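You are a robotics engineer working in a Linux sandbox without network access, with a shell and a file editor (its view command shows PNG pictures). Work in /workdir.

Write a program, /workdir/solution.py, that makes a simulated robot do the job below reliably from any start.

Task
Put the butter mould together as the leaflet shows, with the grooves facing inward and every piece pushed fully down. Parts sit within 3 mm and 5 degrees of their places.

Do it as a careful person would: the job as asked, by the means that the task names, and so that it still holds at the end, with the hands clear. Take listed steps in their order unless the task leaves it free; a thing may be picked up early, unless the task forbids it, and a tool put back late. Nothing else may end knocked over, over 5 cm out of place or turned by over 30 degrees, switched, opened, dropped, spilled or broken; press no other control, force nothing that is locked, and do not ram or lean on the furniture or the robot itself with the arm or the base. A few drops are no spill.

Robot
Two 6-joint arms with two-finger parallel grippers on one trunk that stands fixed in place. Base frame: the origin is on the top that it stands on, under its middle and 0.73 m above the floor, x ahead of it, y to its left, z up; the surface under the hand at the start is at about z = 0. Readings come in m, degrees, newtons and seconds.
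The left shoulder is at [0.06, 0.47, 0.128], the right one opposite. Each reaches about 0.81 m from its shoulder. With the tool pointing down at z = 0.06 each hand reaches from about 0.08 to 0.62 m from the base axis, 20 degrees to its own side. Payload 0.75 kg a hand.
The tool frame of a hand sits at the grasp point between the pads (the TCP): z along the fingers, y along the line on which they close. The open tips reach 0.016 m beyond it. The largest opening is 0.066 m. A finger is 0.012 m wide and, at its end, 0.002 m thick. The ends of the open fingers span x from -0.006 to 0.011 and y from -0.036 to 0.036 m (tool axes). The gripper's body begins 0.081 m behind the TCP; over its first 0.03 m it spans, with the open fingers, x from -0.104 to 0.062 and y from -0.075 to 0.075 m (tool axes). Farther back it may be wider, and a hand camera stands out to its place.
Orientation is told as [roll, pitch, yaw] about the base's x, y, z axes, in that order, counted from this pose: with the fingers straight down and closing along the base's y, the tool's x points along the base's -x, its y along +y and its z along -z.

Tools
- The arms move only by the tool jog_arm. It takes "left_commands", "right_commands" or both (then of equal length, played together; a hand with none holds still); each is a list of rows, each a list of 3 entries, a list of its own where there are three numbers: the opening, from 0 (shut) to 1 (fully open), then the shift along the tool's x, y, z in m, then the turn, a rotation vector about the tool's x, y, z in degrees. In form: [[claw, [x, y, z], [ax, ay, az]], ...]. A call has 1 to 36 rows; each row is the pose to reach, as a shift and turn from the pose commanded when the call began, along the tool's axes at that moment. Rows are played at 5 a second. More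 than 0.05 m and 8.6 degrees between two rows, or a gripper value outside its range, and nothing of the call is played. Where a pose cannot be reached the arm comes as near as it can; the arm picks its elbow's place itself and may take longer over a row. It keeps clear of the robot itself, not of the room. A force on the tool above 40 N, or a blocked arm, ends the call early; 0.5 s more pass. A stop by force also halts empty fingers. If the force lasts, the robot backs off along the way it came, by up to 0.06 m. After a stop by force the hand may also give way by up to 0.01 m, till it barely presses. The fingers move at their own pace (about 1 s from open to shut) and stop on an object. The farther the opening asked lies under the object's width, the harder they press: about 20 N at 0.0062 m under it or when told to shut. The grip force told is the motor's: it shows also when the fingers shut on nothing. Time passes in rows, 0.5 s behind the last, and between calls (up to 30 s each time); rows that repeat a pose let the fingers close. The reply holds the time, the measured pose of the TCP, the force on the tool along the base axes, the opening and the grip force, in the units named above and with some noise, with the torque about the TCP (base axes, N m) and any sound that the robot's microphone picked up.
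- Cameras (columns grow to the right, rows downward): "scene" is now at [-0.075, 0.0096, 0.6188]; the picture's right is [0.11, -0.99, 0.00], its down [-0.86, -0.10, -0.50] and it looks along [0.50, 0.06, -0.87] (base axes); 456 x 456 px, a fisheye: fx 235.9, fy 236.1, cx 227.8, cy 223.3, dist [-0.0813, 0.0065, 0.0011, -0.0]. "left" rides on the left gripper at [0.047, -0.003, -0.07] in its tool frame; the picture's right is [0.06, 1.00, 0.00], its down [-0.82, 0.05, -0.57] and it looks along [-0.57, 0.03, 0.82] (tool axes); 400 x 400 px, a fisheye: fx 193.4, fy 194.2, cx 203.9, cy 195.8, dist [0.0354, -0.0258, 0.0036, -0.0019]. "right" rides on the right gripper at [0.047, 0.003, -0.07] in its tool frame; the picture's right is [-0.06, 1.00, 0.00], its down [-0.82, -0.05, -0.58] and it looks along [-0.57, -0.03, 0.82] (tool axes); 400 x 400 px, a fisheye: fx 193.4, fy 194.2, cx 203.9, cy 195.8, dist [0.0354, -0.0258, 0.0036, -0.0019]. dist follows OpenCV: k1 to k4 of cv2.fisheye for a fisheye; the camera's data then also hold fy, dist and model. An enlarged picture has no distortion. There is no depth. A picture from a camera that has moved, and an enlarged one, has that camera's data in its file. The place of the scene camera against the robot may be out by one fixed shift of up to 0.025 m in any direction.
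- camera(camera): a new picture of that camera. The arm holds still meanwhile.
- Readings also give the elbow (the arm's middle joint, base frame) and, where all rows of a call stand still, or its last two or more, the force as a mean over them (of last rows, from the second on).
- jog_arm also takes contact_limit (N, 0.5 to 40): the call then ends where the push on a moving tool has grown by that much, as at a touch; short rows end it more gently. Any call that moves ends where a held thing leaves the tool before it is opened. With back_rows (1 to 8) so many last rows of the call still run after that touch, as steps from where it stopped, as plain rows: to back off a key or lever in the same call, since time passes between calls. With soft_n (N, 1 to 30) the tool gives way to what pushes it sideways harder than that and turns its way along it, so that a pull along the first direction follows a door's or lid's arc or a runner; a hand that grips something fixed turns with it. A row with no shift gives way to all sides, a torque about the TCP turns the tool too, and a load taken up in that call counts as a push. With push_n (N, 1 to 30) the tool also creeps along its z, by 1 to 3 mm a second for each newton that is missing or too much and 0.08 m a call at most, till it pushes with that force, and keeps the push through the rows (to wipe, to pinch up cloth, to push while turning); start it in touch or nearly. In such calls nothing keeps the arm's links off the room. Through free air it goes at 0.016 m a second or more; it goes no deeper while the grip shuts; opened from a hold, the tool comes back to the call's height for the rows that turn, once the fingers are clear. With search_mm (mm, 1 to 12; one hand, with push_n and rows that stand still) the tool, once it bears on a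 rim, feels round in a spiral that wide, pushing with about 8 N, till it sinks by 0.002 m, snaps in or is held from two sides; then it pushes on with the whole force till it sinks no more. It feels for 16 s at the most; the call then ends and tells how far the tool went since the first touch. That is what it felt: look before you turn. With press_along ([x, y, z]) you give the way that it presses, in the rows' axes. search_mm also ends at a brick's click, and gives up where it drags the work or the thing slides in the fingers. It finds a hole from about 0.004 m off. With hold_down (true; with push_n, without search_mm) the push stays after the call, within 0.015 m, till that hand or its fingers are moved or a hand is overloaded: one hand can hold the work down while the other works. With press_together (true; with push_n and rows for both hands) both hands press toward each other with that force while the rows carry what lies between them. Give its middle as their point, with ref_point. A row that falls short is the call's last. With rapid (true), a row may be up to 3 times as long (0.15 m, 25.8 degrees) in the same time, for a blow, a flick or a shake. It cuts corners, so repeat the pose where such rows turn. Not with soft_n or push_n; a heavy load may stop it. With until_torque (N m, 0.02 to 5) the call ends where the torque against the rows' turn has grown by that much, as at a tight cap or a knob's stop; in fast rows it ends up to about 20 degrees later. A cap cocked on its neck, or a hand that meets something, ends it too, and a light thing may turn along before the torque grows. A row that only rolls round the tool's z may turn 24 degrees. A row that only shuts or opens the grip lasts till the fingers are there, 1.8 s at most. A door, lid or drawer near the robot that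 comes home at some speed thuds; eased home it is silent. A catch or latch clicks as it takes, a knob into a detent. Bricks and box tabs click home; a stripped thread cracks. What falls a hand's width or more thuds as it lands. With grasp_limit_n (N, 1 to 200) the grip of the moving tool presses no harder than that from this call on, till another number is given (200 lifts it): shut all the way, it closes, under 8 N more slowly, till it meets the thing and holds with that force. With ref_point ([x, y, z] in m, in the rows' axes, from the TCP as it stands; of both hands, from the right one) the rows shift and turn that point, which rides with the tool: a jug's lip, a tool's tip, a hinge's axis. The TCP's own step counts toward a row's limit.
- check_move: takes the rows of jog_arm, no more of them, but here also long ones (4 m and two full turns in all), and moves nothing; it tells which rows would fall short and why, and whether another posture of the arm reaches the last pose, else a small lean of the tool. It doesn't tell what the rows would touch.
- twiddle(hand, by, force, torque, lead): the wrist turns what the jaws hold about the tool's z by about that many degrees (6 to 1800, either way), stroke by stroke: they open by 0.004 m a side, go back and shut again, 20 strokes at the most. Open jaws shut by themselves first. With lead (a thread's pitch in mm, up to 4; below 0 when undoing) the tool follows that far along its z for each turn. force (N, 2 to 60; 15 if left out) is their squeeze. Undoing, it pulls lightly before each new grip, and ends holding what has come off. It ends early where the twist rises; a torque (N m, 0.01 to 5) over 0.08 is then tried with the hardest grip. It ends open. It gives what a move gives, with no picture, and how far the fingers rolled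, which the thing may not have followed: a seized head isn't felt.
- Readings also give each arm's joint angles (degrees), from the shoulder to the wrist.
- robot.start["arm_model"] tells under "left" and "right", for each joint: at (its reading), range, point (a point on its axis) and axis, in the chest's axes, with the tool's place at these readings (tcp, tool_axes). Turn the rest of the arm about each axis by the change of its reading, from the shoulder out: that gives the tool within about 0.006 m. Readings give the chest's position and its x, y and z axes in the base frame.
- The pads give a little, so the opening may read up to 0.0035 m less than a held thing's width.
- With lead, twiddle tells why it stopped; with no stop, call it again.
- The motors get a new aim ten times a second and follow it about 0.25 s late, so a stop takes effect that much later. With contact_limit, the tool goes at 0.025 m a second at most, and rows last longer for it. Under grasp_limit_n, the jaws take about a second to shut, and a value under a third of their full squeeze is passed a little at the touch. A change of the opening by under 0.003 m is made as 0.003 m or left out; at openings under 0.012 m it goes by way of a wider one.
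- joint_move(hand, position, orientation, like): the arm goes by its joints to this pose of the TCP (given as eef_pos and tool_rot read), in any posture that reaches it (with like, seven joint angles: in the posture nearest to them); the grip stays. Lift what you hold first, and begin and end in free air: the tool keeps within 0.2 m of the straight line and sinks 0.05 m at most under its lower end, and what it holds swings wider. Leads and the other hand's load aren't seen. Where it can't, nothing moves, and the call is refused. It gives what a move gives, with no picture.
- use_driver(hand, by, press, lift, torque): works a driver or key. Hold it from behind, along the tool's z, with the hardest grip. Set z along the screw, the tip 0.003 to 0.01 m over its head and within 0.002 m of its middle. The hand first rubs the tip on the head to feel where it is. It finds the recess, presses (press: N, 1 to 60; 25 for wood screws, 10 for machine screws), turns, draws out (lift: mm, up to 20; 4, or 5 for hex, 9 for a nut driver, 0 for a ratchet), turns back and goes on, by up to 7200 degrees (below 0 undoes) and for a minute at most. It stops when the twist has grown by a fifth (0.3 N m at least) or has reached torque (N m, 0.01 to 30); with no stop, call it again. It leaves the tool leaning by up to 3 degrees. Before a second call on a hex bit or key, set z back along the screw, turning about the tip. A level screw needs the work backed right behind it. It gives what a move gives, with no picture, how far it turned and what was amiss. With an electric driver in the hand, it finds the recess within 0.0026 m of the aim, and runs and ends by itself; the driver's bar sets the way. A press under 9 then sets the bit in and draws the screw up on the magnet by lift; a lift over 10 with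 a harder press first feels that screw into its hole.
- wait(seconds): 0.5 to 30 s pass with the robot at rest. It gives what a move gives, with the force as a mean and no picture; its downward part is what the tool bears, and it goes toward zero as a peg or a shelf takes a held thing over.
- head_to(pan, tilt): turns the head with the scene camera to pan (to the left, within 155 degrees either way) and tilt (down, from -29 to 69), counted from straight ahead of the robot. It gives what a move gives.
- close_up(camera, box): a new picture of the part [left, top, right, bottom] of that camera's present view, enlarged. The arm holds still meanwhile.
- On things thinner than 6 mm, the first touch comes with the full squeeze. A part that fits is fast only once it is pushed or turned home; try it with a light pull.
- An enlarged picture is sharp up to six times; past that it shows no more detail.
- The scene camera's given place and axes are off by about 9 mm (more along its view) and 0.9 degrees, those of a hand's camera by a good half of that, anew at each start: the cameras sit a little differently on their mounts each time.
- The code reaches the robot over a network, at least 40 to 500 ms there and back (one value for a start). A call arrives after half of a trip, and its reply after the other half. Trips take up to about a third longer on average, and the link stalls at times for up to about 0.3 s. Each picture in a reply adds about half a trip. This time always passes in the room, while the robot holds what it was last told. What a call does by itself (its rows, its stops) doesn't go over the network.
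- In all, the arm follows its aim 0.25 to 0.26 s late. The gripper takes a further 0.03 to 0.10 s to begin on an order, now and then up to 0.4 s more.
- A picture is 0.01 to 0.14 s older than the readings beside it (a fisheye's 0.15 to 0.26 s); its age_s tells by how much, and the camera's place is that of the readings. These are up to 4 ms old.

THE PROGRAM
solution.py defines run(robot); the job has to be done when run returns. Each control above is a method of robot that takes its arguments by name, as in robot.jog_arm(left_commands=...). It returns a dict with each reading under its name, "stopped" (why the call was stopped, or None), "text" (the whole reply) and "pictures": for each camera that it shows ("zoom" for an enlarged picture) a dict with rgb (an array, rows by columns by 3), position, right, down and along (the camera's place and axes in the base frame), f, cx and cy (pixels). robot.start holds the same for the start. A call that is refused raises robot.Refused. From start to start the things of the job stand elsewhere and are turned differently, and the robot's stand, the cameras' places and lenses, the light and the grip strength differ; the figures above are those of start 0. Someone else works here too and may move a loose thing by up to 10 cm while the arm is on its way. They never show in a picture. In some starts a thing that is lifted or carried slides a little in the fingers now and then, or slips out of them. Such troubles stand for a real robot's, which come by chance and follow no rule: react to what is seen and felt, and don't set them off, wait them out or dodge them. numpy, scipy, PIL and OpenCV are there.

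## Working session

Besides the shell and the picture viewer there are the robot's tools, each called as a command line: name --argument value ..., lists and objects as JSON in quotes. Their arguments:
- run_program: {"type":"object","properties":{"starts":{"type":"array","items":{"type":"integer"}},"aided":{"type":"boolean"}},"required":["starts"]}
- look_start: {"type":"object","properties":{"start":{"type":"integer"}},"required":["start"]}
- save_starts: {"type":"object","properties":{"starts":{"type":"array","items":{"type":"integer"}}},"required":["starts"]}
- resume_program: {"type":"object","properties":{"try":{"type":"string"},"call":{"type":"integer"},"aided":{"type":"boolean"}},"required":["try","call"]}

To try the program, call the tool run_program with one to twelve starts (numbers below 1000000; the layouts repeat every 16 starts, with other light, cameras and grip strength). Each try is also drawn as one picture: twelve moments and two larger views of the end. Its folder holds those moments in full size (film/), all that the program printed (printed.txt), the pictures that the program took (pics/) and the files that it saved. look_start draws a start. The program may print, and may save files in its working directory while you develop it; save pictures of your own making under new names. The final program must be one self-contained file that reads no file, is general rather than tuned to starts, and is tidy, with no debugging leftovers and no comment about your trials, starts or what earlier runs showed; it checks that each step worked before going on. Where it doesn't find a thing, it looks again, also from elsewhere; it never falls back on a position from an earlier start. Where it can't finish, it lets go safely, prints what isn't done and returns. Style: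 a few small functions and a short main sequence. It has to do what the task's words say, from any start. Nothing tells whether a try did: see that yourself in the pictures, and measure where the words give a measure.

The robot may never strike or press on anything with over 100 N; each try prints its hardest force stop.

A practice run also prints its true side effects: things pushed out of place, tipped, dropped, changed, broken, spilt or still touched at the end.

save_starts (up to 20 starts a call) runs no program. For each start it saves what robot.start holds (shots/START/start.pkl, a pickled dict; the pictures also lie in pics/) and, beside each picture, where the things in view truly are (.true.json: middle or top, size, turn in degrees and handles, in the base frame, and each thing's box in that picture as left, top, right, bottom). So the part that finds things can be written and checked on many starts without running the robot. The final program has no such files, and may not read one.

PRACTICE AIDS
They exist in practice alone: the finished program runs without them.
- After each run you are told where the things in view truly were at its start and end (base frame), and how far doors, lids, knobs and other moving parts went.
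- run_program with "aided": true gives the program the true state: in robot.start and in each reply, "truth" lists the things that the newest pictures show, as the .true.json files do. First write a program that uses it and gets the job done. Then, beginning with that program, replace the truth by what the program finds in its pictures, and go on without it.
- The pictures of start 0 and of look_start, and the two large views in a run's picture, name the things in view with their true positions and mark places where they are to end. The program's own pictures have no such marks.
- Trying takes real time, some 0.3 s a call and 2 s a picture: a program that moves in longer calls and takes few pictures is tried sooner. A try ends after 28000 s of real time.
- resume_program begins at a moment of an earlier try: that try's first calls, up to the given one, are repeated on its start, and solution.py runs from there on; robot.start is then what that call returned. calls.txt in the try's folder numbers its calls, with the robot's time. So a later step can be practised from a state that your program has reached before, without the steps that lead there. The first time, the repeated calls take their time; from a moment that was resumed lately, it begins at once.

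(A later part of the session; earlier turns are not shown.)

```bash
cd /workdir; cat src/c_arm.py src/d_bench.py
```

```text
# ---------------------------------------------------------------- the arms

UPPER_ARM, FOREARM, WRIST, KINK = np.hypot(0.3, 0.06), 0.3, 0.2, np.arctan2(0.06, 0.3)
LIMITS = DEG * np.array([(-165, 165), (-85, 78), (8, 160), (-165, 165), (-100, 121), (-168, 168)])
FINGERS_DOWN = np.diag([-1.0, 1, -1, 1])
FULL_OPENING = 66 * MM
FINGERTIP = np.array([2.8, 0, 16]) * MM
FINGER = Shape([], rough=[block((-2, 8), (0, 2.3), (16, -45), (-25, 30), (5.5, 29)),
                          block((-25, 30), (5.5, 31), (-45, -78))], spacing=1.5 * MM)
PALM = Shape([], rough=[block((-28, 30), (-80, 80), (-78, -104)), block((30, 62), (-18, 18), (-72, -100)),
                        block((-110, -30), (-27, 27), (-92, -150)), block((-32, 32), (-36, 36), (-104, -200))])
LINKS = (Shape([], rough=[block((-60, 35), (-35, 35), (150, 335))]),
         Shape([], rough=[block((-35, 35), (-38, 38), (-30, 335))]))


def finger_marks():
    """The finger with the three edges that outline it for its own hand's camera."""
    shape = Shape([], rough=[block((0, 1), (1, 2), (0, 1))])
    lines = MM * np.array([[(-14.5, 3.5, -20), (-1.65, 0, 16)], [(-1.65, 0, 16), (7.2, 0, 16)],
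                           [(8.25, 1.9, 16), (15.4, 17.8, -20)]])
    shape.points = np.vstack([np.linspace(a, b, 30)[1:-1] for a, b in lines])
    shape.tangents = np.repeat([(b - a) / norm(b - a) for a, b in lines], 28, 0)
    return shape


def link_poses(shoulder, q):
    upper = shift(*shoulder) @ turn('z', q[0]) @ turn('y', q[1])
    fore = upper @ shift(z=UPPER_ARM) @ turn('y', q[2])
    wrist = fore @ shift(z=FOREARM) @ turn('z', q[3]) @ turn('y', q[4]) @ turn('z', q[5])
    return upper, fore, wrist @ shift(z=WRIST)


def joints_for(shoulder, pose):
    """Joint angles for a tool pose; the elbow straightens where the pose is out of reach."""
    x, y, z = pose[:3, 3] - WRIST * pose[:3, 2] - shoulder
    waist = np.arctan2(y, x)
    elbow = np.arccos(np.clip((x * x + y * y + z * z - UPPER_ARM ** 2 - FOREARM ** 2)
                              / (2 * UPPER_ARM * FOREARM), -1, 1))
    lean = (np.arctan2(np.hypot(x, y), z)
            - np.arctan2(FOREARM * np.sin(elbow), UPPER_ARM + FOREARM * np.cos(elbow)))
    rest = (turn('z', waist) @ turn('y', lean + elbow)).T @ pose
    side = 1 if abs(np.arctan2(rest[1, 2], rest[0, 2])) < 120 * DEG else -1
    return np.array([waist, lean, elbow, np.arctan2(side * rest[1, 2], side * rest[0, 2]),
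                     side * np.arccos(np.clip(rest[2, 2], -1, 1)), np.arctan2(side * rest[2, 1], -side * rest[2, 0])])


def within_reach(q):
    return bool(((q > LIMITS[:, 0]) & (q < LIMITS[:, 1])).all())


def listed(values):
    return [float(v) for v in values]


class Arm:
    """One arm. `hand` is where its tool truly is: the readings, corrected by what its camera saw."""

    FRICTION = DEG * np.array([0.25, 0.4, 0.44, 0.11, 0.11, 0.24])
    BIAS_DOUBT = np.r_[DEG * np.array([0.7, 0.5, 0.5, 2.5, 2.5, 2.5]), MM * np.array([13, 13, 4])]
    GAP_DOUBT = spread(2.5, 0.55)

    def __init__(self, robot, name):
        self.robot, self.name = robot, name
        self.shoulder = np.add(robot.start['chest position'], robot.start['arm_model'][name]['point'][1])
        self.hand = Frame(name + ' hand')
        self.grip = Frame(name + ' grip', shift(*FINGERTIP), self.hand)
        self.held, self.claw = None, 1.0
        self.bias, self.bias_doubt = np.zeros(9), np.diag(self.BIAS_DOUBT ** 2)
        self.gap, self.learnt_at = np.zeros(6), np.full(6, np.inf)
        self.droop = DEG * np.array([0, 0.75, 0.55, 0, 0, 0])
        self.read(robot.start)
        self.aim = self.q
        self.camera = Frame(name, inv(self.hand.pose) @ camera_pose(robot.start['pictures'][name]), self.hand)

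    def read(self, reply):
        pose = shift(*reply[self.name + '_eef_pos'])
        pose[:3, :3] = Rotation.from_euler('xyz', reply[self.name + '_tool_rot'], degrees=True).as_matrix()
        self.q = joints_for(self.shoulder, pose @ FINGERS_DOWN)
        self.opening = reply[self.name + '_opening']
        self.hand.local = self.tool_at(self.q)
        self.reply = reply

    def model(self, q, change=0):
        """The tool's pose by the joints' offsets and the shoulder's shift, as far as they are known."""
        bias = self.bias + change
        return link_poses(self.shoulder + bias[6:], q + bias[:6])[2]

    def tool_at(self, q):
        return nudged(self.model(q), self.gap)

    def joints(self, pose):
        """The joint readings at which the tool truly has this pose."""
        return joints_for(self.shoulder + self.bias[6:], nudged(pose, -self.gap)) - self.bias[:6]

    def hand_doubt(self):
        """How the hand's pose depends on the bias, and the covariance of that pose."""
        slopes = np.array([step_between(self.model(self.q), self.model(self.q, d)) for d in 1e-5 * np.eye(9)]).T / 1e-5
        return slopes, slopes @ self.bias_doubt @ slopes.T + np.diag(self.GAP_DOUBT ** 2)

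    def learn(self):
        """Takes over the hand's seen pose; in a new posture it also improves the bias."""
        if abs(self.q - self.learnt_at).max() > 15 * DEG:
            slopes, doubt = self.hand_doubt()
            surprise = step_between(self.model(self.q), self.hand.pose)
            gain = self.bias_doubt @ slopes.T @ inv(doubt) / max(1, surprise @ inv(doubt) @ surprise / 16)
            self.bias, self.bias_doubt = self.bias + gain @ surprise, self.bias_doubt - gain @ slopes @ self.bias_doubt
            self.learnt_at = self.q
        self.gap = step_between(self.model(self.q), self.hand.pose)

    def fingers(self, hand, opening, shape=FINGER):
        return [Frame('finger', np.diag([1.0, s, 1, 1]) @ shift(y=opening / 2), hand, shape, 1 * MM) for s in SIDES]

    def body(self, q=None, opening=None):
        """Links, palm and fingers, as they are or as they would be at other joint readings."""
        hand = self.hand if q is None else Frame('hand', self.tool_at(q))
        links = link_poses(self.shoulder, (self.q if q is None else q) + self.bias[:6])
        return ([Frame('link', pose, None, shape, 5 * MM) for pose, shape in zip(links, LINKS)]
                + [Frame('palm', None, hand, PALM, 2 * MM)]
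                + self.fingers(hand, self.opening if opening is None else opening))

    def load(self, q):
        """The held part as it would be at these joint readings."""
        if not self.held:
            return []
        return [Frame('load', self.tool_at(q) @ inv(self.hand.pose) @ self.held.pose, shape=self.held.shape)]

    def finish(self, reply):
        self.read(reply)
        if reply['stopped']:
            self.aim = None
            raise Trouble(f'{self.name} arm stopped: {reply["stopped"]}')

    def command(self, aim):
        """Sends the motors to an aim, by the joints."""
        pose = link_poses(self.shoulder, aim)[2]
        mirror = -1 if self.name == 'left' else 1
        like = np.array([mirror * aim[0], aim[1] - KINK, 0, aim[2] + KINK, mirror * aim[3], aim[4], mirror * aim[5]])
        angles = Rotation.from_matrix((pose @ FINGERS_DOWN)[:3, :3]).as_euler('xyz', degrees=True)
        try:
            reply = self.robot.joint_move(hand=self.name, position=listed(pose[:3, 3]),
                                          orientation=listed(angles), like=listed(like / DEG))
        except self.robot.Refused as refusal:
            raise Trouble(f'{self.name} arm refused to move: {refusal}') from refusal
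        self.aim = aim
        self.finish(reply)

    def swing(self, q):
        """Goes by the joints to these readings, allowing for droop and friction."""
        travel = q - self.q
        lag = self.FRICTION * np.clip(travel / DEG, -1, 1)
        self.command(q - self.droop + lag)
        self.droop = np.where(abs(travel) > 1.5 * DEG, self.q - self.aim + lag, self.droop)

    def glide(self, step, speed=0.05, claw=None, rest=0):
        """Moves the tool's aim straight by a shift and turn along the base's axes."""
        if self.aim is None:
            self.swing(self.q)
        self.claw = self.claw if claw is None else claw
        start = link_poses(self.shoulder, self.aim)[2]
        count = int(np.clip(np.ceil(max(norm(step[:3]) * 5 / speed, norm(step[3:]) / (4 * DEG))), 1, 30))
        rows = [[float(self.claw), listed(share * step[:3] @ start[:3, :3]),
                 listed(share * step[3:] @ start[:3, :3] / DEG)]
                for share in np.minimum(np.arange(1, count + rest + 1) / count, 1)]
        self.aim = joints_for(self.shoulder, nudged(start, step))
        self.finish(self.robot.jog_arm(**{self.name + '_commands': rows}))

    def open_to(self, width):
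        self.glide(np.zeros(6), claw=min(1, width / FULL_OPENING))

    def arrive(self, pose, badness):
        """Comes down to a pose, again and again till the joints stop close enough to it."""
        q = self.joints(pose)
        away = self.joints(shift(z=12 * MM) @ pose) - q
        away = np.where(away < -0.02 * DEG, -1, 1) * np.maximum(abs(away), 2 * self.FRICTION + 0.5 * DEG)
        for attempt in range(7):
            aim = q - self.droop - self.FRICTION * np.sign(away)
            self.command(aim + away)
            self.command(aim)
            print('   arrive', attempt, (step_between(pose, self.hand.pose) / spread(1, 1)).round(2), round(badness(), 2))
            if (self.hand.pose - pose)[2, 3] > 8 * MM:
                raise Trouble(f'something is in the way of the {self.name} hand')
            self.droop = self.droop + (self.q - q) / (1.4 + 0.5 * attempt)
            if badness() < 1 + 0.15 * attempt:
                return


# ---------------------------------------------------------------- the bench and what is seen of it

def camera_pose(picture):
    pose = shift(*picture['position'])
    pose[:3, :3] = Rotation.from_matrix(np.c_[picture['right'], picture['down'], picture['along']]).as_matrix()
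    return pose


class Bench:
    """The robot, the things on the table, and the looks that keep their poses up to date."""

    def __init__(self, robot):
        self.robot = robot
        self.arms = [Arm(robot, 'left'), Arm(robot, 'right')]
        self.scene, self.levelled = Frame('scene'), False
        self.leaflet, self.base = Frame('leaflet', shape=LEAFLET), Frame('base', shape=BASE)
        self.rack, self.presser = Frame('rack', shape=RACK), Frame('presser', shape=PRESSER)
        self.long_boards = [Frame('long board', shift(0, y, 0.006), self.rack, LONG_BOARD) for y in (-0.06, 0)]
        self.end_boards = [Frame('end board', shift(x, 0.06, 0.006), self.rack, END_BOARD) for x in (-0.06, 0.06)]
        self.yokes = [Frame('yoke', shape=YOKE) for _ in SIDES]
        self.everything = [self.leaflet, self.base, self.rack, *self.long_boards, self.presser, *self.yokes,
                           *self.end_boards]
        self.lost = set(self.everything)
        self.fixtures = [Frame('pole', shape=POLE)] + [
            Frame('foot', shift(*arm.shoulder[:2]), shape=ARM_FOOT) for arm in self.arms]

    def other(self, arm):
        return self.arms[arm is self.arms[0]]

    def group(self, thing):
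        """The thing and what stands on it."""
        return [t for t in self.everything if thing in t.chain]

    @property
    def things(self):
        """What is known to stand on the table, or on something there."""
        held = [arm.held for arm in self.arms]
        return [t for t in self.everything if t not in self.lost and t not in held]

    def solids(self):
        known = [t for t in self.everything if t not in self.lost]
        return known + self.fixtures[:1] + [piece for arm in self.arms for piece in arm.body()]

    def read(self, reply):
        for arm in self.arms:
            arm.read(reply)

    def enlarge(self, camera, points, margin=12):
        """An enlarged picture of the part of a camera's view that holds these points."""
        lens = self.robot.start['pictures'][camera.name]
        local = apply(inv(camera.pose), points)
        radial = norm(local[:, :2], axis=1) + 1e-9
        angle = np.minimum(np.arctan2(radial, local[:, 2]), 0.95)
        offsets = local[:, :2] * (lens['f'] * (angle + lens['dist'][0] * angle ** 3) / radial)[:, None]
        limit = (0.85 if camera is self.scene else 0.72) * lens['f']
        box = np.clip([offsets.min(0) - margin, offsets.max(0) + margin],
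                      [[-limit], [30 - limit]], [[limit - 30], [limit]])
        box = np.clip(box + [lens['cx'], lens['cy']], 0, len(lens['rgb']) - 1)
        return self.robot.close_up(camera=camera.name, box=[int(v) for v in box.ravel()])['pictures']['zoom']

    def view(self, camera, things):
        points = np.vstack([apply(t.pose, t.shape.points) for t in things])
        picture = self.enlarge(camera, points, 10 if camera is self.scene else 25)
        return View(camera, picture['rgb'], picture['f'], (picture['cx'], picture['cy']))

    def overview(self):
        tiles = [np.array([(x, y, 0) for x in xs for y in np.linspace(middle - 0.19, middle + 0.19, 3)])
                 for middle in (0, -0.38, 0.38) for xs in ((0.31, 0.7), (-0.04, 0.29))]
        return mosaic(self.scene, [self.enlarge(self.scene, points) for points in tiles])

    def fit(self, thing, sigma, view, widths=(1,)):
        """Moves a thing, with what stands on it, to match a view. Returns its support."""
        group = [t for t in self.group(thing) if t not in self.lost]
        return support(Fit({thing: sigma}).solve([(view, group)], self.solids(), widths))

    def unexplained(self, view, mask):
        covered = np.zeros(mask.shape, np.uint8)
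        for solid in self.solids() + self.fixtures[1:]:
            for corners in solid.shape.corners:
                silhouette(view, apply(solid.pose, corners), covered)
        return cv2.morphologyEx(np.uint8(mask & (covered == 0)), cv2.MORPH_OPEN, np.ones((3, 3)))

    def find(self, thing, view, mask):
        """Searches the whole table for a lost thing, together with what stands on it."""
        group = self.group(thing)
        sigma = spread(4, 2.5, flat=True) + [0, 0, 0 if self.levelled else 12 * MM, 0, 0, 0]
        best, best_pose = 0.45, None
        for rest in rests(thing.shape):
            thing.put(rest)
            points = np.vstack([apply(t.pose, t.shape.points) for t in group])
            tangents = np.vstack([t.shape.tangents @ t.pose[:3, :3].T for t in group])
            on_top = ~np.any([t.shape.hides(apply(inv(t.pose), np.array([0, 0, 1.0])),
                                            apply(inv(t.pose), points), t.margin) for t in group], 0)
            for place in candidates(view, points[on_top], tangents[on_top], mask, table_grid(6 * MM)):
                thing.put(place @ rest)
                self.lost -= set(group)
                quality = self.fit(thing, sigma, view)
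                self.lost |= set(group)
                if quality > best and clearance([thing], self.things + self.fixtures) > -12 * MM:
                    best, best_pose = quality, thing.pose
            if best > 0.65:
                break
        if best_pose is not None:
            thing.put(best_pose)
            self.lost -= set(group)

    def level(self, view):
        """Corrects the scene camera so that the things found stand on the table."""
        standing = [t for t in self.things if not t.parent]
        for thing in standing:
            ray = thing.pose[:3, 3] - self.scene.pose[:3, 3]
            thing.local = shift(*(-ray * thing.pose[2, 3] / ray[2])) @ thing.local
        for _ in range(2):
            seen = sightings(view, [t for t in self.things if t is not self.leaflet], self.solids())
            free = {self.scene: spread(12, 0.8), **{t: spread(20, 3, flat=True) for t in standing}}
            Fit(free).refine(seen, (6, 5, 4, 3, 2))
            for thing in standing:
                self.fit(thing, spread(4, 1.5, flat=True), view)
        self.levelled = True

    def survey(self):
        """Checks every thing in the scene camera and searches for those that are not in their places."""
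        view = self.overview()
        for thing in self.things:
            before = thing.local
            sigma = spread(0.5, 0.4, flat=True) if thing.parent else spread(4, 2, flat=True)
            if thing not in self.lost and self.fit(thing, sigma, view, (1, 3)) < 0.45:
                self.lost |= set(self.group(thing))
            if thing in self.lost or thing.parent:
                thing.local = before
        wood, paper = colour_masks(view)
        for thing in self.everything:
            if thing in self.lost:
                self.find(thing, view, paper if thing is self.leaflet else self.unexplained(view, wood))
        if not self.levelled:
            self.level(view)

    def calibrate(self, arm):
        """Finds how a hand's camera sits on its mount, from the outlines of the half-open fingers."""
        fingers = arm.fingers(arm.hand, arm.opening, finger_marks())
        view = self.view(arm.camera, fingers)
        sigma = np.r_[MM * np.array([3.5, 3.5, 6]), [0.4 * DEG] * 3]
        seen = Fit({arm.camera: sigma}).solve([(view, fingers)], [], (1, 1, 1.5, 1.5, 2, 2))
        return len(seen) == 2 and min(support([s]) for s in seen) > 0.75

    def look(self, arms, target, loose=None):
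        """Fits the hands, and what they hold, to the target and what stands together with it."""
        self.read(self.robot.wait(seconds=1))
        root, scene = target.chain[-1], self.scene.local
        standing = [t for t in self.group(root) if t not in self.lost]
        loads = [arm.held for arm in arms if arm.held]
        views = [self.view(camera, standing + loads) for camera in [self.scene] + [arm.camera for arm in arms]]
        free = {t: spread(0.5, 0.4, flat=True) for t in standing}
        free.update({root: spread(2.5, 1.5, flat=True), self.scene: spread(1.2, 0.12)})
        free.update({arm.hand: np.sqrt(np.diag(arm.hand_doubt()[1])) for arm in arms})
        free.update({arm.grip: GRIP_DOUBT for arm in arms if arm.held})
        if loose:
            free[loose] = spread(2, 2)
        fit = Fit(free)
        seen = fit.solve([(view, things) for things in (standing, loads) if things for view in views],
                         self.solids(), (1, 1, 2.5))
        self.scene.local = scene
        return self.accept(fit, seen, arms, loads or [target])

    def accept(self, fit, seen, arms, wanted):
        by_hands = [s for s in seen if s.view.camera is not self.scene]
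        if min(support(by_hands), support([s for s in by_hands if s.thing in wanted])) < 0.55:
            fit.restart(fit.expected)
            raise Trouble(f'the {wanted[0].name} is not where it was expected')
        for arm in arms:
            if support([s for s in seen if s.view.camera is arm.camera]) > 0.55:
                arm.learn()
        return seen


GRIP_DOUBT = np.array([2.5 * MM, 0.6 * MM, 2.5 * MM, 2 * DEG, 3 * DEG, 1 * DEG])


def rests(shape):
    return [np.eye(4)]
```

```bash
cd /workdir; cat src/e_plan.py src/f_task.py
```

```text
# ---------------------------------------------------------------- planning

GRIP_DEPTH = {LONG_BOARD: 26 * MM, END_BOARD: 20 * MM, YOKE: 13 * MM, PRESSER: 13 * MM}
GRIP_WIDTH = {LONG_BOARD: 14 * MM, END_BOARD: 10 * MM, YOKE: 18 * MM, PRESSER: 26 * MM}
TABLE_TOP = Frame('table', shape=TABLE)


def grasps(shape):
    """Tool poses, in the part's frame, that pinch it from above; the least tilted come first."""
    return [shift(z=shape.high[2] - GRIP_DEPTH[shape]) @ turn('z', spin * DEG) @ turn('y', tilt * DEG)
            @ FINGERS_DOWN @ shift(*-FINGERTIP)
            for tilt in (0, -10, 10, -20, 20, -30, 30, -40, 40)
            for spin in range(0, 360, 30 if shape is PRESSER else 180)]


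def reach_cost(arm, tool, rise):
    """How awkward it is to have the tool at a pose and straight above it."""
    low, high = (arm.joints(shift(z=z) @ tool) for z in (0, rise))
    if not (within_reach(low) and within_reach(high)) or high[2] < 18 * DEG or abs(high - low).max() > 50 * DEG:
        return np.inf
    return ((np.arccos(np.clip(-tool[2, 2], -1, 1)) / (30 * DEG)) ** 2 + (25 * DEG / high[2]) ** 2
            + max(0, abs(low[5]) / DEG - 155) / 5 + max(0, 25 - abs(low[4]) / DEG) / 5)


def fits(bench, arm, part, tool, rise):
    """Whether the arm can come down to a tool pose without touching anything but the part."""
    others = [t for t in bench.things if t is not part] + bench.fixtures + [TABLE_TOP]
    for z in (0, rise):
        body = arm.body(arm.joints(shift(z=z) @ tool), GRIP_WIDTH[part.shape] + 14 * MM)
        if clearance(body[:3], others) < 10 * MM or clearance(body[3:], others) < 2 * MM:
            return False
    return True


def carries(arms, part, source, targets, holds):
    """Ways (cost, arm, grasp, target) to take a part from a pose to one of the (pose, rise) targets."""
    ways = []
    for arm, grasp in itertools.product(arms, holds):
        first = 0 if source is None else reach_cost(arm, source @ grasp, 0.04)
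        if first < np.inf:
            ways += [(first / 2 + reach_cost(arm, pose @ grasp, rise), arm, grasp, (pose, rise))
                     for pose, rise in targets]
    return sorted((way for way in ways if way[0] < np.inf), key=lambda way: way[0])


def best_carry(bench, part, source, targets, holder=None):
    arms, holds = ([holder], [inv(part.pose) @ holder.hand.pose]) if holder else (bench.arms, grasps(part.shape))
    for way in carries(arms, part, source, targets, holds)[:12]:
        _, arm, grasp, (pose, rise) = way
        if fits(bench, arm, part, pose @ grasp, rise) and (holder or fits(bench, arm, part, source @ grasp, 0.04)):
            return way
    return None


def plan(bench, part, seats, holder=None):
    """The next carry for a part: to one of its seats, or to a free spot from where a seat is in reach."""
    source = None if holder else part.pose
    direct = best_carry(bench, part, source, seats, holder)
    if direct and direct[0] < 4:
        return direct
    others = [t for t in bench.things if t is not part] + bench.fixtures
    spots = [shift(x, y) @ turn('z', yaw * DEG) for x in np.arange(0.1, 0.5, 0.04)
             for y in np.arange(-0.32, 0.33, 0.04) for yaw in range(0, 360, 30)]
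    options = [(direct[0] - 2, direct)] if direct else []
    for index in RANDOM.permutation(len(spots)):
        spot = spots[index]
        if clearance([Frame('spot', spot, shape=part.shape)], others) > 18 * MM:
            first = best_carry(bench, part, source, [(spot, 0.04)], holder)
            second = first and best_carry(bench, part, spot, seats)
            if second:
                options.append((first[0] + second[0], first))
        if len(options) > 12:
            break
    if not options:
        raise Trouble(f'no way to bring the {part.name} to its place')
    return min(options, key=lambda option: option[0])[1]


def path_clearance(bench, arm, path, enough):
    obstacles = bench.things + bench.fixtures + [TABLE_TOP] + bench.other(arm).body()
    least = 0.05
    for a, b in zip(path, path[1:]):
        for q in np.linspace(a, b, 3 + int(norm((b - a) * [5, 5, 3, 2, 2.5, 1.2]) / 0.2)):
            least = min(least, clearance(arm.body(q)[1:] + arm.load(q), obstacles))
            if least < enough:
                return least
    return least


def travel(bench, arm, goal):
    """Takes the arm to joint readings by the lowest way that keeps clear of everything."""
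    ends = min(path_clearance(bench, arm, [q, q], -1) for q in (arm.q, goal))
    enough = min(22 * MM, ends - 2 * MM)
    lift = np.array([0, -1, 0, 0, 1, 0]) * DEG
    routes = [[]] + [[arm.q + k * lift, goal + k * lift] for k in (4, 8, 14, 22)]
    for k in np.repeat([6, 12, 20], 15):
        tuck = RANDOM.uniform([-25, -30, 0, 0, 0, -50], [25, 0, 35, 0, 0, 50]) * DEG
        tuck[4] = -tuck[1] - tuck[2]
        routes.append([arm.q + k * lift, (arm.q + goal) / 2 + k * lift + tuck, goal + k * lift])
    for route in routes:
        if all(map(within_reach, route)) and path_clearance(bench, arm, [arm.q, *route, goal], enough) >= enough:
            for q in route + [goal]:
                arm.swing(q)
            return
    raise Trouble(f'no free way for the {arm.name} arm')


def parked(arm):
    return arm.joints(shift(0.3, np.sign(arm.shoulder[1]) * 0.5, 0.24) @ FINGERS_DOWN)


def park(bench, arm):
    if abs(arm.q - parked(arm)).max() > 6 * DEG:
        travel(bench, arm, parked(arm))


def viewpoint(arm, point, bearing, elevation, distance, above=20 * DEG):
    """Joint readings that put a point in the hand's picture, by an angle beyond its fingertips."""
    tool = turn('z', bearing) @ turn('y', elevation - 55 * DEG - above) @ FINGERS_DOWN
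    ray = np.array([np.cos(bearing) * np.cos(elevation), np.sin(bearing) * np.cos(elevation), -np.sin(elevation)])
    tool[:3, 3] = point - distance * ray - apply(tool, arm.camera.local[:3, 3])
    return arm.joints(tool)


def watch(bench, arm, worker, tool, load):
    """Brings an arm to where it sees best a load that the other arm holds with its tool at this pose."""
    busy = worker.body(worker.joints(tool))
    obstacles = bench.things + bench.fixtures + [TABLE_TOP, load] + busy
    foot, options = load.pose[:3, 3], []
    for bearing, elevation, distance in itertools.product(range(0, 360, 15), (22, 32, 42), (0.23, 0.3, 0.38)):
        q = viewpoint(arm, foot, bearing * DEG, elevation * DEG, distance)
        if within_reach(q) and q[2] > 20 * DEG and abs(q[4]) > 12 * DEG and abs(q[3]) < 80 * DEG:
            eye = (arm.tool_at(q) @ arm.camera.local)[:3, 3]
            slant = abs(np.sin(bearing * DEG - np.arctan2(load.pose[1, 0], load.pose[0, 0])))
            options.append(((0.5 + min(slant, 0.8)) * np.cos(elevation * DEG) / distance ** 0.7, q, eye))
    points = apply(load.pose, load.shape.outline)
    rated = []
    for merit, q, eye in options:
        hidden = np.any([t.shape.hides(apply(inv(t.pose), eye), apply(inv(t.pose), points), 0)
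                         for t in bench.things + bench.fixtures[:1] + busy], 0)
        rated.append((merit * (1 - hidden.mean()) ** 2, q))
    for _, q in sorted(rated, key=lambda r: -r[0]):
        if clearance(arm.body(q), obstacles) > 28 * MM:
            try:
                travel(bench, arm, q)
                return True
            except Trouble as trouble:
                print(trouble)
    return False


# ---------------------------------------------------------------- the job

SEAT_HEIGHT = {LONG_BOARD: 20 * MM, END_BOARD: 28 * MM, YOKE: 46 * MM, PRESSER: 68 * MM}
ENTRY_HEIGHT = {LONG_BOARD: 34 * MM, END_BOARD: 80 * MM, YOKE: 80 * MM, PRESSER: 80 * MM}


def seats(bench, shape):
    """Poses in the base's frame where a part of this shape belongs, given what is in place."""
    placed = [t.local for t in bench.group(bench.base) if t.shape is LONG_BOARD]
    if shape is LONG_BOARD:
        return [turn('z', yaw) @ shift(0, 34.6 * MM, SEAT_HEIGHT[shape]) for yaw in (0, np.pi)]
    poses = []
    for x in {END_BOARD: (-60 * MM, 60 * MM), YOKE: (-81 * MM, 81 * MM), PRESSER: (0,)}[shape]:
        a, b = (apply(board, np.array([x * np.sign(board[0, 0]), 0, 0])) for board in placed)
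        middle, yaw = (a + b) / 2, np.arctan2(*(b - a)[1::-1])
        if shape is PRESSER:
            middle[0] = np.mean([t.local[0, 3] for t in bench.end_boards])
            yaw = np.mean([np.arctan(board[1, 0] / board[0, 0]) for board in placed])
        poses += [shift(*middle[:2], SEAT_HEIGHT[shape]) @ turn('z', yaw + flip) for flip in (0, np.pi)]
    return poses


def nearest_seat(bench, shape, pose):
    return min((bench.base.pose @ seat for seat in seats(bench, shape)),
               key=lambda seat: norm(step_between(seat, pose) / spread(1, 1)))


def misfit(part, pose):
    """How far the corners of a part's foot are from those of a pose, along that pose's axes."""
    corners = np.array([(x, y, 0) for x in (part.shape.low[0], part.shape.high[0])
                        for y in (part.shape.low[1], part.shape.high[1])])
    return abs(apply(inv(pose) @ part.pose, corners) - corners).max(0)


def calibrate(bench, arm):
    """Shows a hand its own fingers over the base, and the base itself."""
    middle = bench.base.pose[:3, 3] + [0, 0, 0.03]
    bearing = np.arctan2(*(middle - arm.shoulder)[1::-1])
    arm.open_to(30 * MM)
    for swerve in (0, 20, -20, 40, -40):
        travel(bench, arm, viewpoint(arm, middle, bearing + swerve * DEG, 45 * DEG, 0.22, above=0))
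        bench.read(bench.robot.wait(seconds=1))
        if bench.calibrate(arm):
            arm.open_to(FULL_OPENING)
            bench.look([arm], bench.base)
            return park(bench, arm)
    raise Trouble(f'the {arm.name} camera does not show the fingers')


def get_ready(bench):
    for arm in bench.arms:
        arm.swing(parked(arm))
    bench.robot.head_to(pan=0, tilt=60)
    bench.robot.wait(seconds=0.5)
    bench.scene.local = camera_pose(bench.robot.camera(camera='scene')['pictures']['scene'])
    bench.survey()
    for arm in bench.arms:
        calibrate(bench, arm)
    offset = -np.mean([arm.bias[6:] for arm in bench.arms], 0) * [1, 1, 0]
    for frame in [bench.scene] + [t for t in bench.everything if not t.parent]:
        frame.local = shift(*offset) @ frame.local
    for arm in bench.arms:
        arm.bias[6:] += offset


def upward(height):
    return np.array([0, 0, height, 0, 0, 0])


def pick(bench, arm, part, grasp):
    width, depth = GRIP_WIDTH[part.shape], GRIP_DEPTH[part.shape]
    arm.open_to(width + 22 * MM)
    travel(bench, arm, arm.joints(shift(z=depth + 45 * MM) @ part.pose @ grasp))
    for attempt in range(4):
        bench.look([arm], part)
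        above = shift(z=depth + 8 * MM) @ part.pose @ grasp
        print('  pick', step_between(above, arm.hand.pose) / spread(1, 1))
        if norm(step_between(above, arm.hand.pose) / spread(2.5, 1.5)) < 1:
            break
        arm.arrive(above, lambda: norm(step_between(above, arm.hand.pose) / spread(1.8, 1.2)))
    else:
        raise Trouble(f'cannot get over the {part.name}')
    arm.glide(upward((part.pose @ grasp - arm.hand.pose)[2, 3]), speed=0.06)
    if (arm.hand.pose - part.pose @ grasp)[2, 3] > 6 * MM:
        raise Trouble(f'the fingers do not get round the {part.name}')
    arm.open_to(0)
    print('  closed', arm.opening, arm.reply[arm.name + '_grip_force'], step_between(part.pose @ grasp, arm.hand.pose) / spread(1, 1))
    if abs(arm.opening - width) > 4.5 * MM:
        raise Trouble(f'missed the {part.name}')
    arm.grip.local = shift(*FINGERTIP)
    part.put(part.pose, arm.grip)
    arm.held = part
    arm.glide(upward(0.04), speed=0.06)
    seen = Fit({arm.grip: GRIP_DOUBT}).solve([(bench.view(arm.camera, [part]), [part])], bench.solids(), (1, 2))
    print('  lifted', support(seen), step_between(inv(grasp), inv(arm.hand.pose) @ part.pose) / spread(1, 1))


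def let_go(bench, arm, parent):
    part = arm.held
    arm.open_to(arm.opening + 14 * MM)
    part.put(part.pose, parent)
    arm.held = None
    arm.glide(upward(GRIP_DEPTH[part.shape] + 25 * MM), speed=0.08)


def tool_for(arm, pose):
    """The tool pose that gives the held part this pose."""
    return pose @ inv(arm.held.pose) @ arm.hand.pose


def push_down(arm, seat):
    """Lowers the held part step by step till it goes no farther."""
    for _ in range(9):
        height = (arm.held.pose - seat)[2, 3]
        drop = np.clip(height + 6 * MM, 5 * MM, 12 * MM)
        arm.glide(upward(-drop), speed=0.02)
        print('  down', step_between(np.eye(4), inv(seat) @ arm.held.pose) / spread(1, 1), arm.reply[arm.name + '_force'])
        if height - (arm.held.pose - seat)[2, 3] < drop - 4 * MM:
            return


def insert(bench, arm, seat):
    part, watcher = arm.held, bench.other(arm)
    rise = ENTRY_HEIGHT[part.shape] - SEAT_HEIGHT[part.shape] + 4 * MM
    travel(bench, arm, arm.joints(tool_for(arm, shift(z=rise + 18 * MM) @ seat)))
    hover = shift(z=rise) @ seat
    arms = [arm, watcher] if watch(bench, watcher, arm, tool_for(arm, hover), Frame('load', hover, shape=part.shape)) else [arm]
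    for attempt in range(10):
        bench.look(arms, bench.base)
        seat = nearest_seat(bench, part.shape, seat)
        hover = shift(z=rise) @ seat
        print('  hover', step_between(np.eye(4), inv(hover) @ part.pose) / spread(1, 1), misfit(part, hover) / MM)

        def badness():
            return (misfit(part, hover) / [0.55 * MM, 0.55 * MM, 2.5 * MM]).max()
        if badness() > 1.2:
            arm.arrive(tool_for(arm, hover), badness)
        if attempt == 0:
            continue
        push_down(arm, seat)
        bench.look(arms, bench.base)
        print('  seat', step_between(np.eye(4), inv(seat) @ part.pose) / spread(1, 1), misfit(part, seat) / MM)
        if misfit(part, seat)[2] < 3 * MM:
            let_go(bench, arm, bench.base)
            bench.look(arms, part, loose=part)
            print('  released', step_between(np.eye(4), inv(seat) @ part.pose) / spread(1, 1))
            if misfit(part, seat)[2] > 2 * MM:
                part.put(part.pose)
                raise Trouble(f'the {part.name} is not fully down')
            return part.put(nudged(part.pose, step_between(part.pose, seat) * [0, 0, 1, 1, 1, 0]), bench.base)
        arm.glide(upward((hover - part.pose)[2, 3] + 14 * MM))
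    raise Trouble(f'the {part.name} does not go in')


def set_down(bench, arm, spot):
    part = arm.held
    travel(bench, arm, arm.joints(tool_for(arm, shift(z=0.03) @ spot)))
    hover = shift(z=10 * MM) @ spot
    arm.arrive(tool_for(arm, hover), lambda: (misfit(part, hover) / [4 * MM, 4 * MM, 3 * MM]).max())
    push_down(arm, spot)
    let_go(bench, arm, None)
    part.put(nudged(part.pose, step_between(part.pose, spot) * [0, 0, 1, 1, 1, 0]))


def undone(bench):
    parts = bench.long_boards + bench.end_boards + bench.yokes + [bench.presser]
    return [p for p in parts if p.parent is not bench.base or p in bench.lost]


def advance(bench):
    """Looks the table over and takes the next part one step toward its place."""
    holder = next((arm for arm in bench.arms if arm.held), None)
    for arm in bench.arms:
        if arm is not holder:
            park(bench, arm)
    bench.survey()
    if not undone(bench):
        return
    part = holder.held if holder else undone(bench)[0]
    if {part, bench.base} & bench.lost:
        raise Trouble(f'cannot find {[t.name for t in bench.lost]}')
    rise = ENTRY_HEIGHT[part.shape] - SEAT_HEIGHT[part.shape] + 22 * MM
    taken = [p.local for p in bench.things if p.parent is bench.base and p.shape is part.shape]
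    free = [(bench.base.pose @ seat, rise) for seat in seats(bench, part.shape)
            if all(norm((seat - other)[:2, 3]) > 0.02 for other in taken)]
    cost, arm, grasp, (pose, _) = plan(bench, part, free, holder)
    print('PLAN', part.name, arm.name, round(cost, 2), 'tilt', round(np.arccos(-grasp[2, 2]) / DEG), pose[:3, 3])
    if not holder:
        pick(bench, arm, part, grasp)
    (insert if pose[2, 3] > 0.01 else set_down)(bench, arm, pose)


def back_off(bench):
    """After trouble: notes what has left the fingers and lifts the hands clear."""
    bench.read(bench.robot.wait(seconds=1))
    for arm in bench.arms:
        if arm.held and arm.opening < GRIP_WIDTH[arm.held.shape] - 4.5 * MM:
            arm.held.put(arm.held.pose)
            bench.lost.add(arm.held)
            arm.held = None
        if clearance(arm.body() + arm.load(arm.q), bench.things + [TABLE_TOP]) < 25 * MM:
            if not arm.held and arm.claw == 0:
                arm.open_to(arm.opening + 14 * MM)
            arm.glide(upward(0.05))


def assemble(bench):
    troubles = 0
    while troubles < 4:
        try:
            done = not undone(bench)
            advance(bench)
            if done and not undone(bench):
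                return
        except Trouble as trouble:
            print('TROUBLE', trouble)
            troubles += 1
            back_off(bench)


def run(robot):
    bench = Bench(robot)
    get_ready(bench)
    assemble(bench)
    print('UNDONE', [p.name for p in undone(bench)])
```

```bash
cd /workdir; cat src/z_debug.py dev/build.sh dev/exp.sh dev/lib.py dev/t9.py
```

```text
# ================================================================ development wrapper
import pickle, time, traceback, builtins, copy
from PIL import Image
np.set_printoptions(precision=2, suppress=True, linewidth=170)
RESUME = None
_log = open('debug.txt', 'w'); _short = []
def print(*a):
    builtins.print(*a, file=_log, flush=True)
    if str(a[0]).split(' ')[0] in ('TROUBLE', 'UNDONE', 'Traceback', 'real'): builtins.print(*[str(x)[-400:] for x in a])
class Rec:
    def __init__(self, robot, first=0):
        self.robot = robot; self.log = [('start', {}, robot.start, 0)] + [None] * first; self.start = robot.start; self.Refused = robot.Refused
    def __getattr__(self, name):
        def call(**kw):
            t = time.time()
            try: r = getattr(self.robot, name)(**kw)
            except self.Refused as e:
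                self.log.append((name, kw, {'refused': str(e)}, 0)); raise
            self.log.append((name, kw, r, time.time() - t))
            if r.get('stopped'): print('  [stopped]', len(self.log) - 1, r['stopped'])
            return r
        return call
def frames_of(b): return b.everything + [b.scene] + [f for a in b.arms for f in (a.hand, a.grip, a.camera)]
def snapshot(b):
    F = frames_of(b); ix = lambda f: None if f is None else F.index(f)
    plain = lambda o: {k: v for k, v in vars(o).items() if isinstance(v, (np.ndarray, float, int, bool)) or (k == 'aim')}
    return copy.deepcopy(dict(frames=[(f.local, ix(f.parent)) for f in F], lost=[ix(t) for t in b.lost], bench=plain(b),
                              arms=[(plain(a), ix(a.held)) for a in b.arms]))
def restore(b, s):
    F = frames_of(b); s = copy.deepcopy(s); get = lambda i: None if i is None else F[i]
    for f, (l, p) in zip(F, s['frames']): f.local, f.parent = l, get(p)
    b.lost = {F[i] for i in s['lost']}; vars(b).update(s['bench'])
    for a, (d, h) in zip(b.arms, s['arms']): vars(a).update(d); a.held = get(h)
def overlay(view, seen, size=500):
    scale = size / view.size[0]
    im = cv2.resize((255 * (np.clip(view.image, 0, 255) / 255) ** 0.75).astype(np.uint8), None, fx=scale, fy=scale, interpolation=cv2.INTER_CUBIC)
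    for s in seen:
        if s.view is not view: continue
        _, _, off, noise = s.errors(3)
        for q, o, n in zip(s.now()[1], off, noise):
            cv2.circle(im, tuple(np.round(((q + .5) * scale - .5) * 16).astype(int)), 12, (0, 255, 0) if abs(o) < 2 * n else (255, 0, 255), -1, cv2.LINE_AA, 4)
    return im
def describe(seen):
    views = list(dict.fromkeys(s.view for s in seen))
    return ' | '.join(v.camera.name + ' ' + ' '.join('%s %d/%.2f' % (s.thing.name[0], len(s.local), support([s])) for s in seen if s.view is v) for v in views)
SNAPS = {}
_look, _run, _survey, _solve, _advance, _overview = Bench.look, run, Bench.survey, Fit.solve, advance, Bench.overview
_now = {}
def solve(self, groups, solids, widths=(1,)):
    seen = _solve(self, groups, solids, widths)
    if _now.get('look'):
        n = _now.pop('look'); views = list(dict.fromkeys(s.view for s in seen))
        if views: Image.fromarray(np.hstack([overlay(v, seen) for v in views])).save(f'look_{n:03d}.jpg', quality=85)
        m = abs(self.moved()).reshape(-1, 6).max(1)
        print(f'    look {n}:', describe(seen), ' moved', ' '.join('%s %.1f' % (f.name, x) for f, x in zip(self.frames, m) if x > 2))
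    return seen
def look(self, arms, target, loose=None):
    n = len(self.robot.log) - 1; F = frames_of(self)
    SNAPS['look', n] = (snapshot(self), [self.arms.index(a) for a in arms], F.index(target), loose is not None); _now['look'] = n
    return _look(self, arms, target, loose)
def overview(self):
    _now['view'] = _overview(self); return _now['view']
def survey(self):
    n = len(self.robot.log) - 1; SNAPS['survey', n] = snapshot(self); before = {t: t.pose for t in self.everything}
    _survey(self); v = _now['view']; seen = sightings(v, self.things, self.solids())
    Image.fromarray(overlay(v, seen, 1300)).save(f'survey_{n:03d}.jpg', quality=85)
    print(f'    survey {n}:', describe(seen), 'lost', [t.name for t in self.lost],
          [(t.name, step_between(before[t], t.pose) / spread(1, 1)) for t in self.things if (not t.parent) and 2.5 * MM < norm((before[t] - t.pose)[:3, 3]) and n > 12])
def advance(bench):
    n = len(bench.robot.log) - 1; SNAPS['advance', n] = snapshot(bench); print('advance', n); return _advance(bench)
Bench.look, Bench.survey, Fit.solve, Bench.overview = look, survey, solve, overview
def run(robot):
    rb = Rec(robot, RESUME[1] if RESUME else 0); t = time.time(); c = time.process_time()
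    try:
        if RESUME:
            rb.start = pickle.load(open(f'/workdir/runs/{RESUME[0]}/log.pkl', 'rb'))[0][2]; rb.log[0] = ('start', {}, rb.start, 0)
            bench = Bench(rb); restore(bench, pickle.load(open(f'/workdir/runs/{RESUME[0]}/snaps.pkl', 'rb'))['advance', RESUME[1]])
            assemble(bench); print('UNDONE', [p.name for p in undone(bench)])
        else:
            _run(rb)
    except Exception:
        print('Traceback', traceback.format_exc())
    finally:
        print('real %.0f s, cpu %.0f s, calls %d' % (time.time() - t, time.process_time() - c, len(rb.log)))
        pickle.dump(rb.log, open('log.pkl', 'wb')); pickle.dump(SNAPS, open('snaps.pkl', 'wb'))
#!/bin/bash
cd /workdir/src
if [ "$1" = final ]; then cat [a-y]_*.py > ../solution.py; else cat [a-z]_*.py > ../solution.py; fi
python -m py_compile ../solution.py && wc -l ../solution.py
#!/bin/bash
cd /workdir
cat src/[a-y]_*.py $1 src/z_debug.py > solution.py
python -m py_compile solution.py && wc -l solution.py
import glob,sys
sys.path.insert(0,'/workdir/dev')
from tl import *
for _f in sorted(glob.glob('/workdir/src/[a-y]_*.py')): exec(compile(open(_f).read(),_f,'exec'))
np.set_printoptions(precision=3,suppress=True,linewidth=170)
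def survey_log(s): return load(f"{'011' if s<8 else '012'}_start{s}")
def overlay(view,seen,scale=2):
    im=(255*(np.clip(view.image,0,255)/255)**0.75).astype(np.uint8)
    im=cv2.resize(im,None,fx=scale,fy=scale,interpolation=cv2.INTER_CUBIC)
    for s in seen:
        if s.view is not view: continue
        _,_,off,noise=s.errors(3)
        for q,o,n in zip(s.now()[1],off,noise):
            cv2.circle(im,tuple(np.round(((q+.5)*scale-.5)*16).astype(int)),12,(0,255,0) if abs(o)<2*n else (255,0,255),-1,cv2.LINE_AA,4)
    return im
def campose(p):
    T=np.eye(4); u,s,vt=np.linalg.svd(np.c_[p['right'],p['down'],p['along']]); T[:3,:3]=u@vt; T[:3,3]=p['position']; return T
def mkview(cam,p): return View(cam,p['rgb'],p['f'],(p['cx'],p['cy']))
def readpose(r,h):
    T=shift(*r[h+'_eef_pos']); T[:3,:3]=Rotation.from_euler('xyz',r[h+'_tool_rot'],degrees=True).as_matrix()@np.diag([-1.,1,-1]); return T
def tpose(t): return shift(*t['centre'][:2],t['foot_top_z'][0])@turn('z',t['yaw']*DEG)
import json
class Fake:
    def __init__(s,log): s.start=log[0][2]
def truth_bench(s,log):
    b=Bench(Fake(log)); T={}
    for c in ('scene','left','right'):
        for t in json.load(open(f'/workdir/shots/{s%16}/pics/000_{c}.true.json'))['things']: T[t['name'],tuple(t['centre'])]=t
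    get=lambda n:[t for (k,_),t in T.items() if k==n]
    b.base.put(tpose(get('mould base')[0])); b.rack.put(tpose(get('draining rack')[0])); b.presser.put(tpose(get('butter presser')[0]))
    for y,t in zip(b.yokes,get('mould yoke')): y.put(tpose(t)@turn('z',np.pi/2))
    b.lost={b.leaflet}; return b
from lib import *
import time
class Fake:
    def __init__(s,log): s.start=log[0][2]
def bench_for(s):
    log=survey_log(s); b=Bench(Fake(log))
    for a in b.arms: a.read(log[3][2])
    ps=[log[j][2]['pictures']['zoom'] for j in (9,6,5,7,8,10)]
    b.scene.local=camera_pose(ps[0]); v=mosaic(b.scene,ps); b.overview=lambda: v
    b.survey(); return b
if __name__=='__main__':
  for s in range(16):
    b=bench_for(s); t=time.time(); out=[]
    for parts in (b.long_boards,b.end_boards,b.yokes,[b.presser]):
        for part in parts:
            o=''
            for k in range(3):
                rise = ENTRY_HEIGHT[part.shape] - SEAT_HEIGHT[part.shape] + 22 * MM
                free = [(b.base.pose @ seat, rise) for seat in seats(b, part.shape) if all(norm(seat[:2, 3] - p.local[:2, 3]) > 0.02 for p in parts if p.parent is b.base)]
                try: cost, arm, grasp, (pose, _) = plan(b, part, free)
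                except Trouble as e: o+='FAIL'; part.put(free[0][0],b.base); break
                o+='%s%d(%.1f)'%(arm.name[0].upper(),round(np.arccos(-grasp[2, 2]) / DEG),cost)
                part.put(pose,b.base if pose[2,3]>.01 else None)
                if part.parent: break
            out.append(o)
    print(s,[x.name for x in b.lost],' '.join(out),'%.1f'%(time.time()-t))
```

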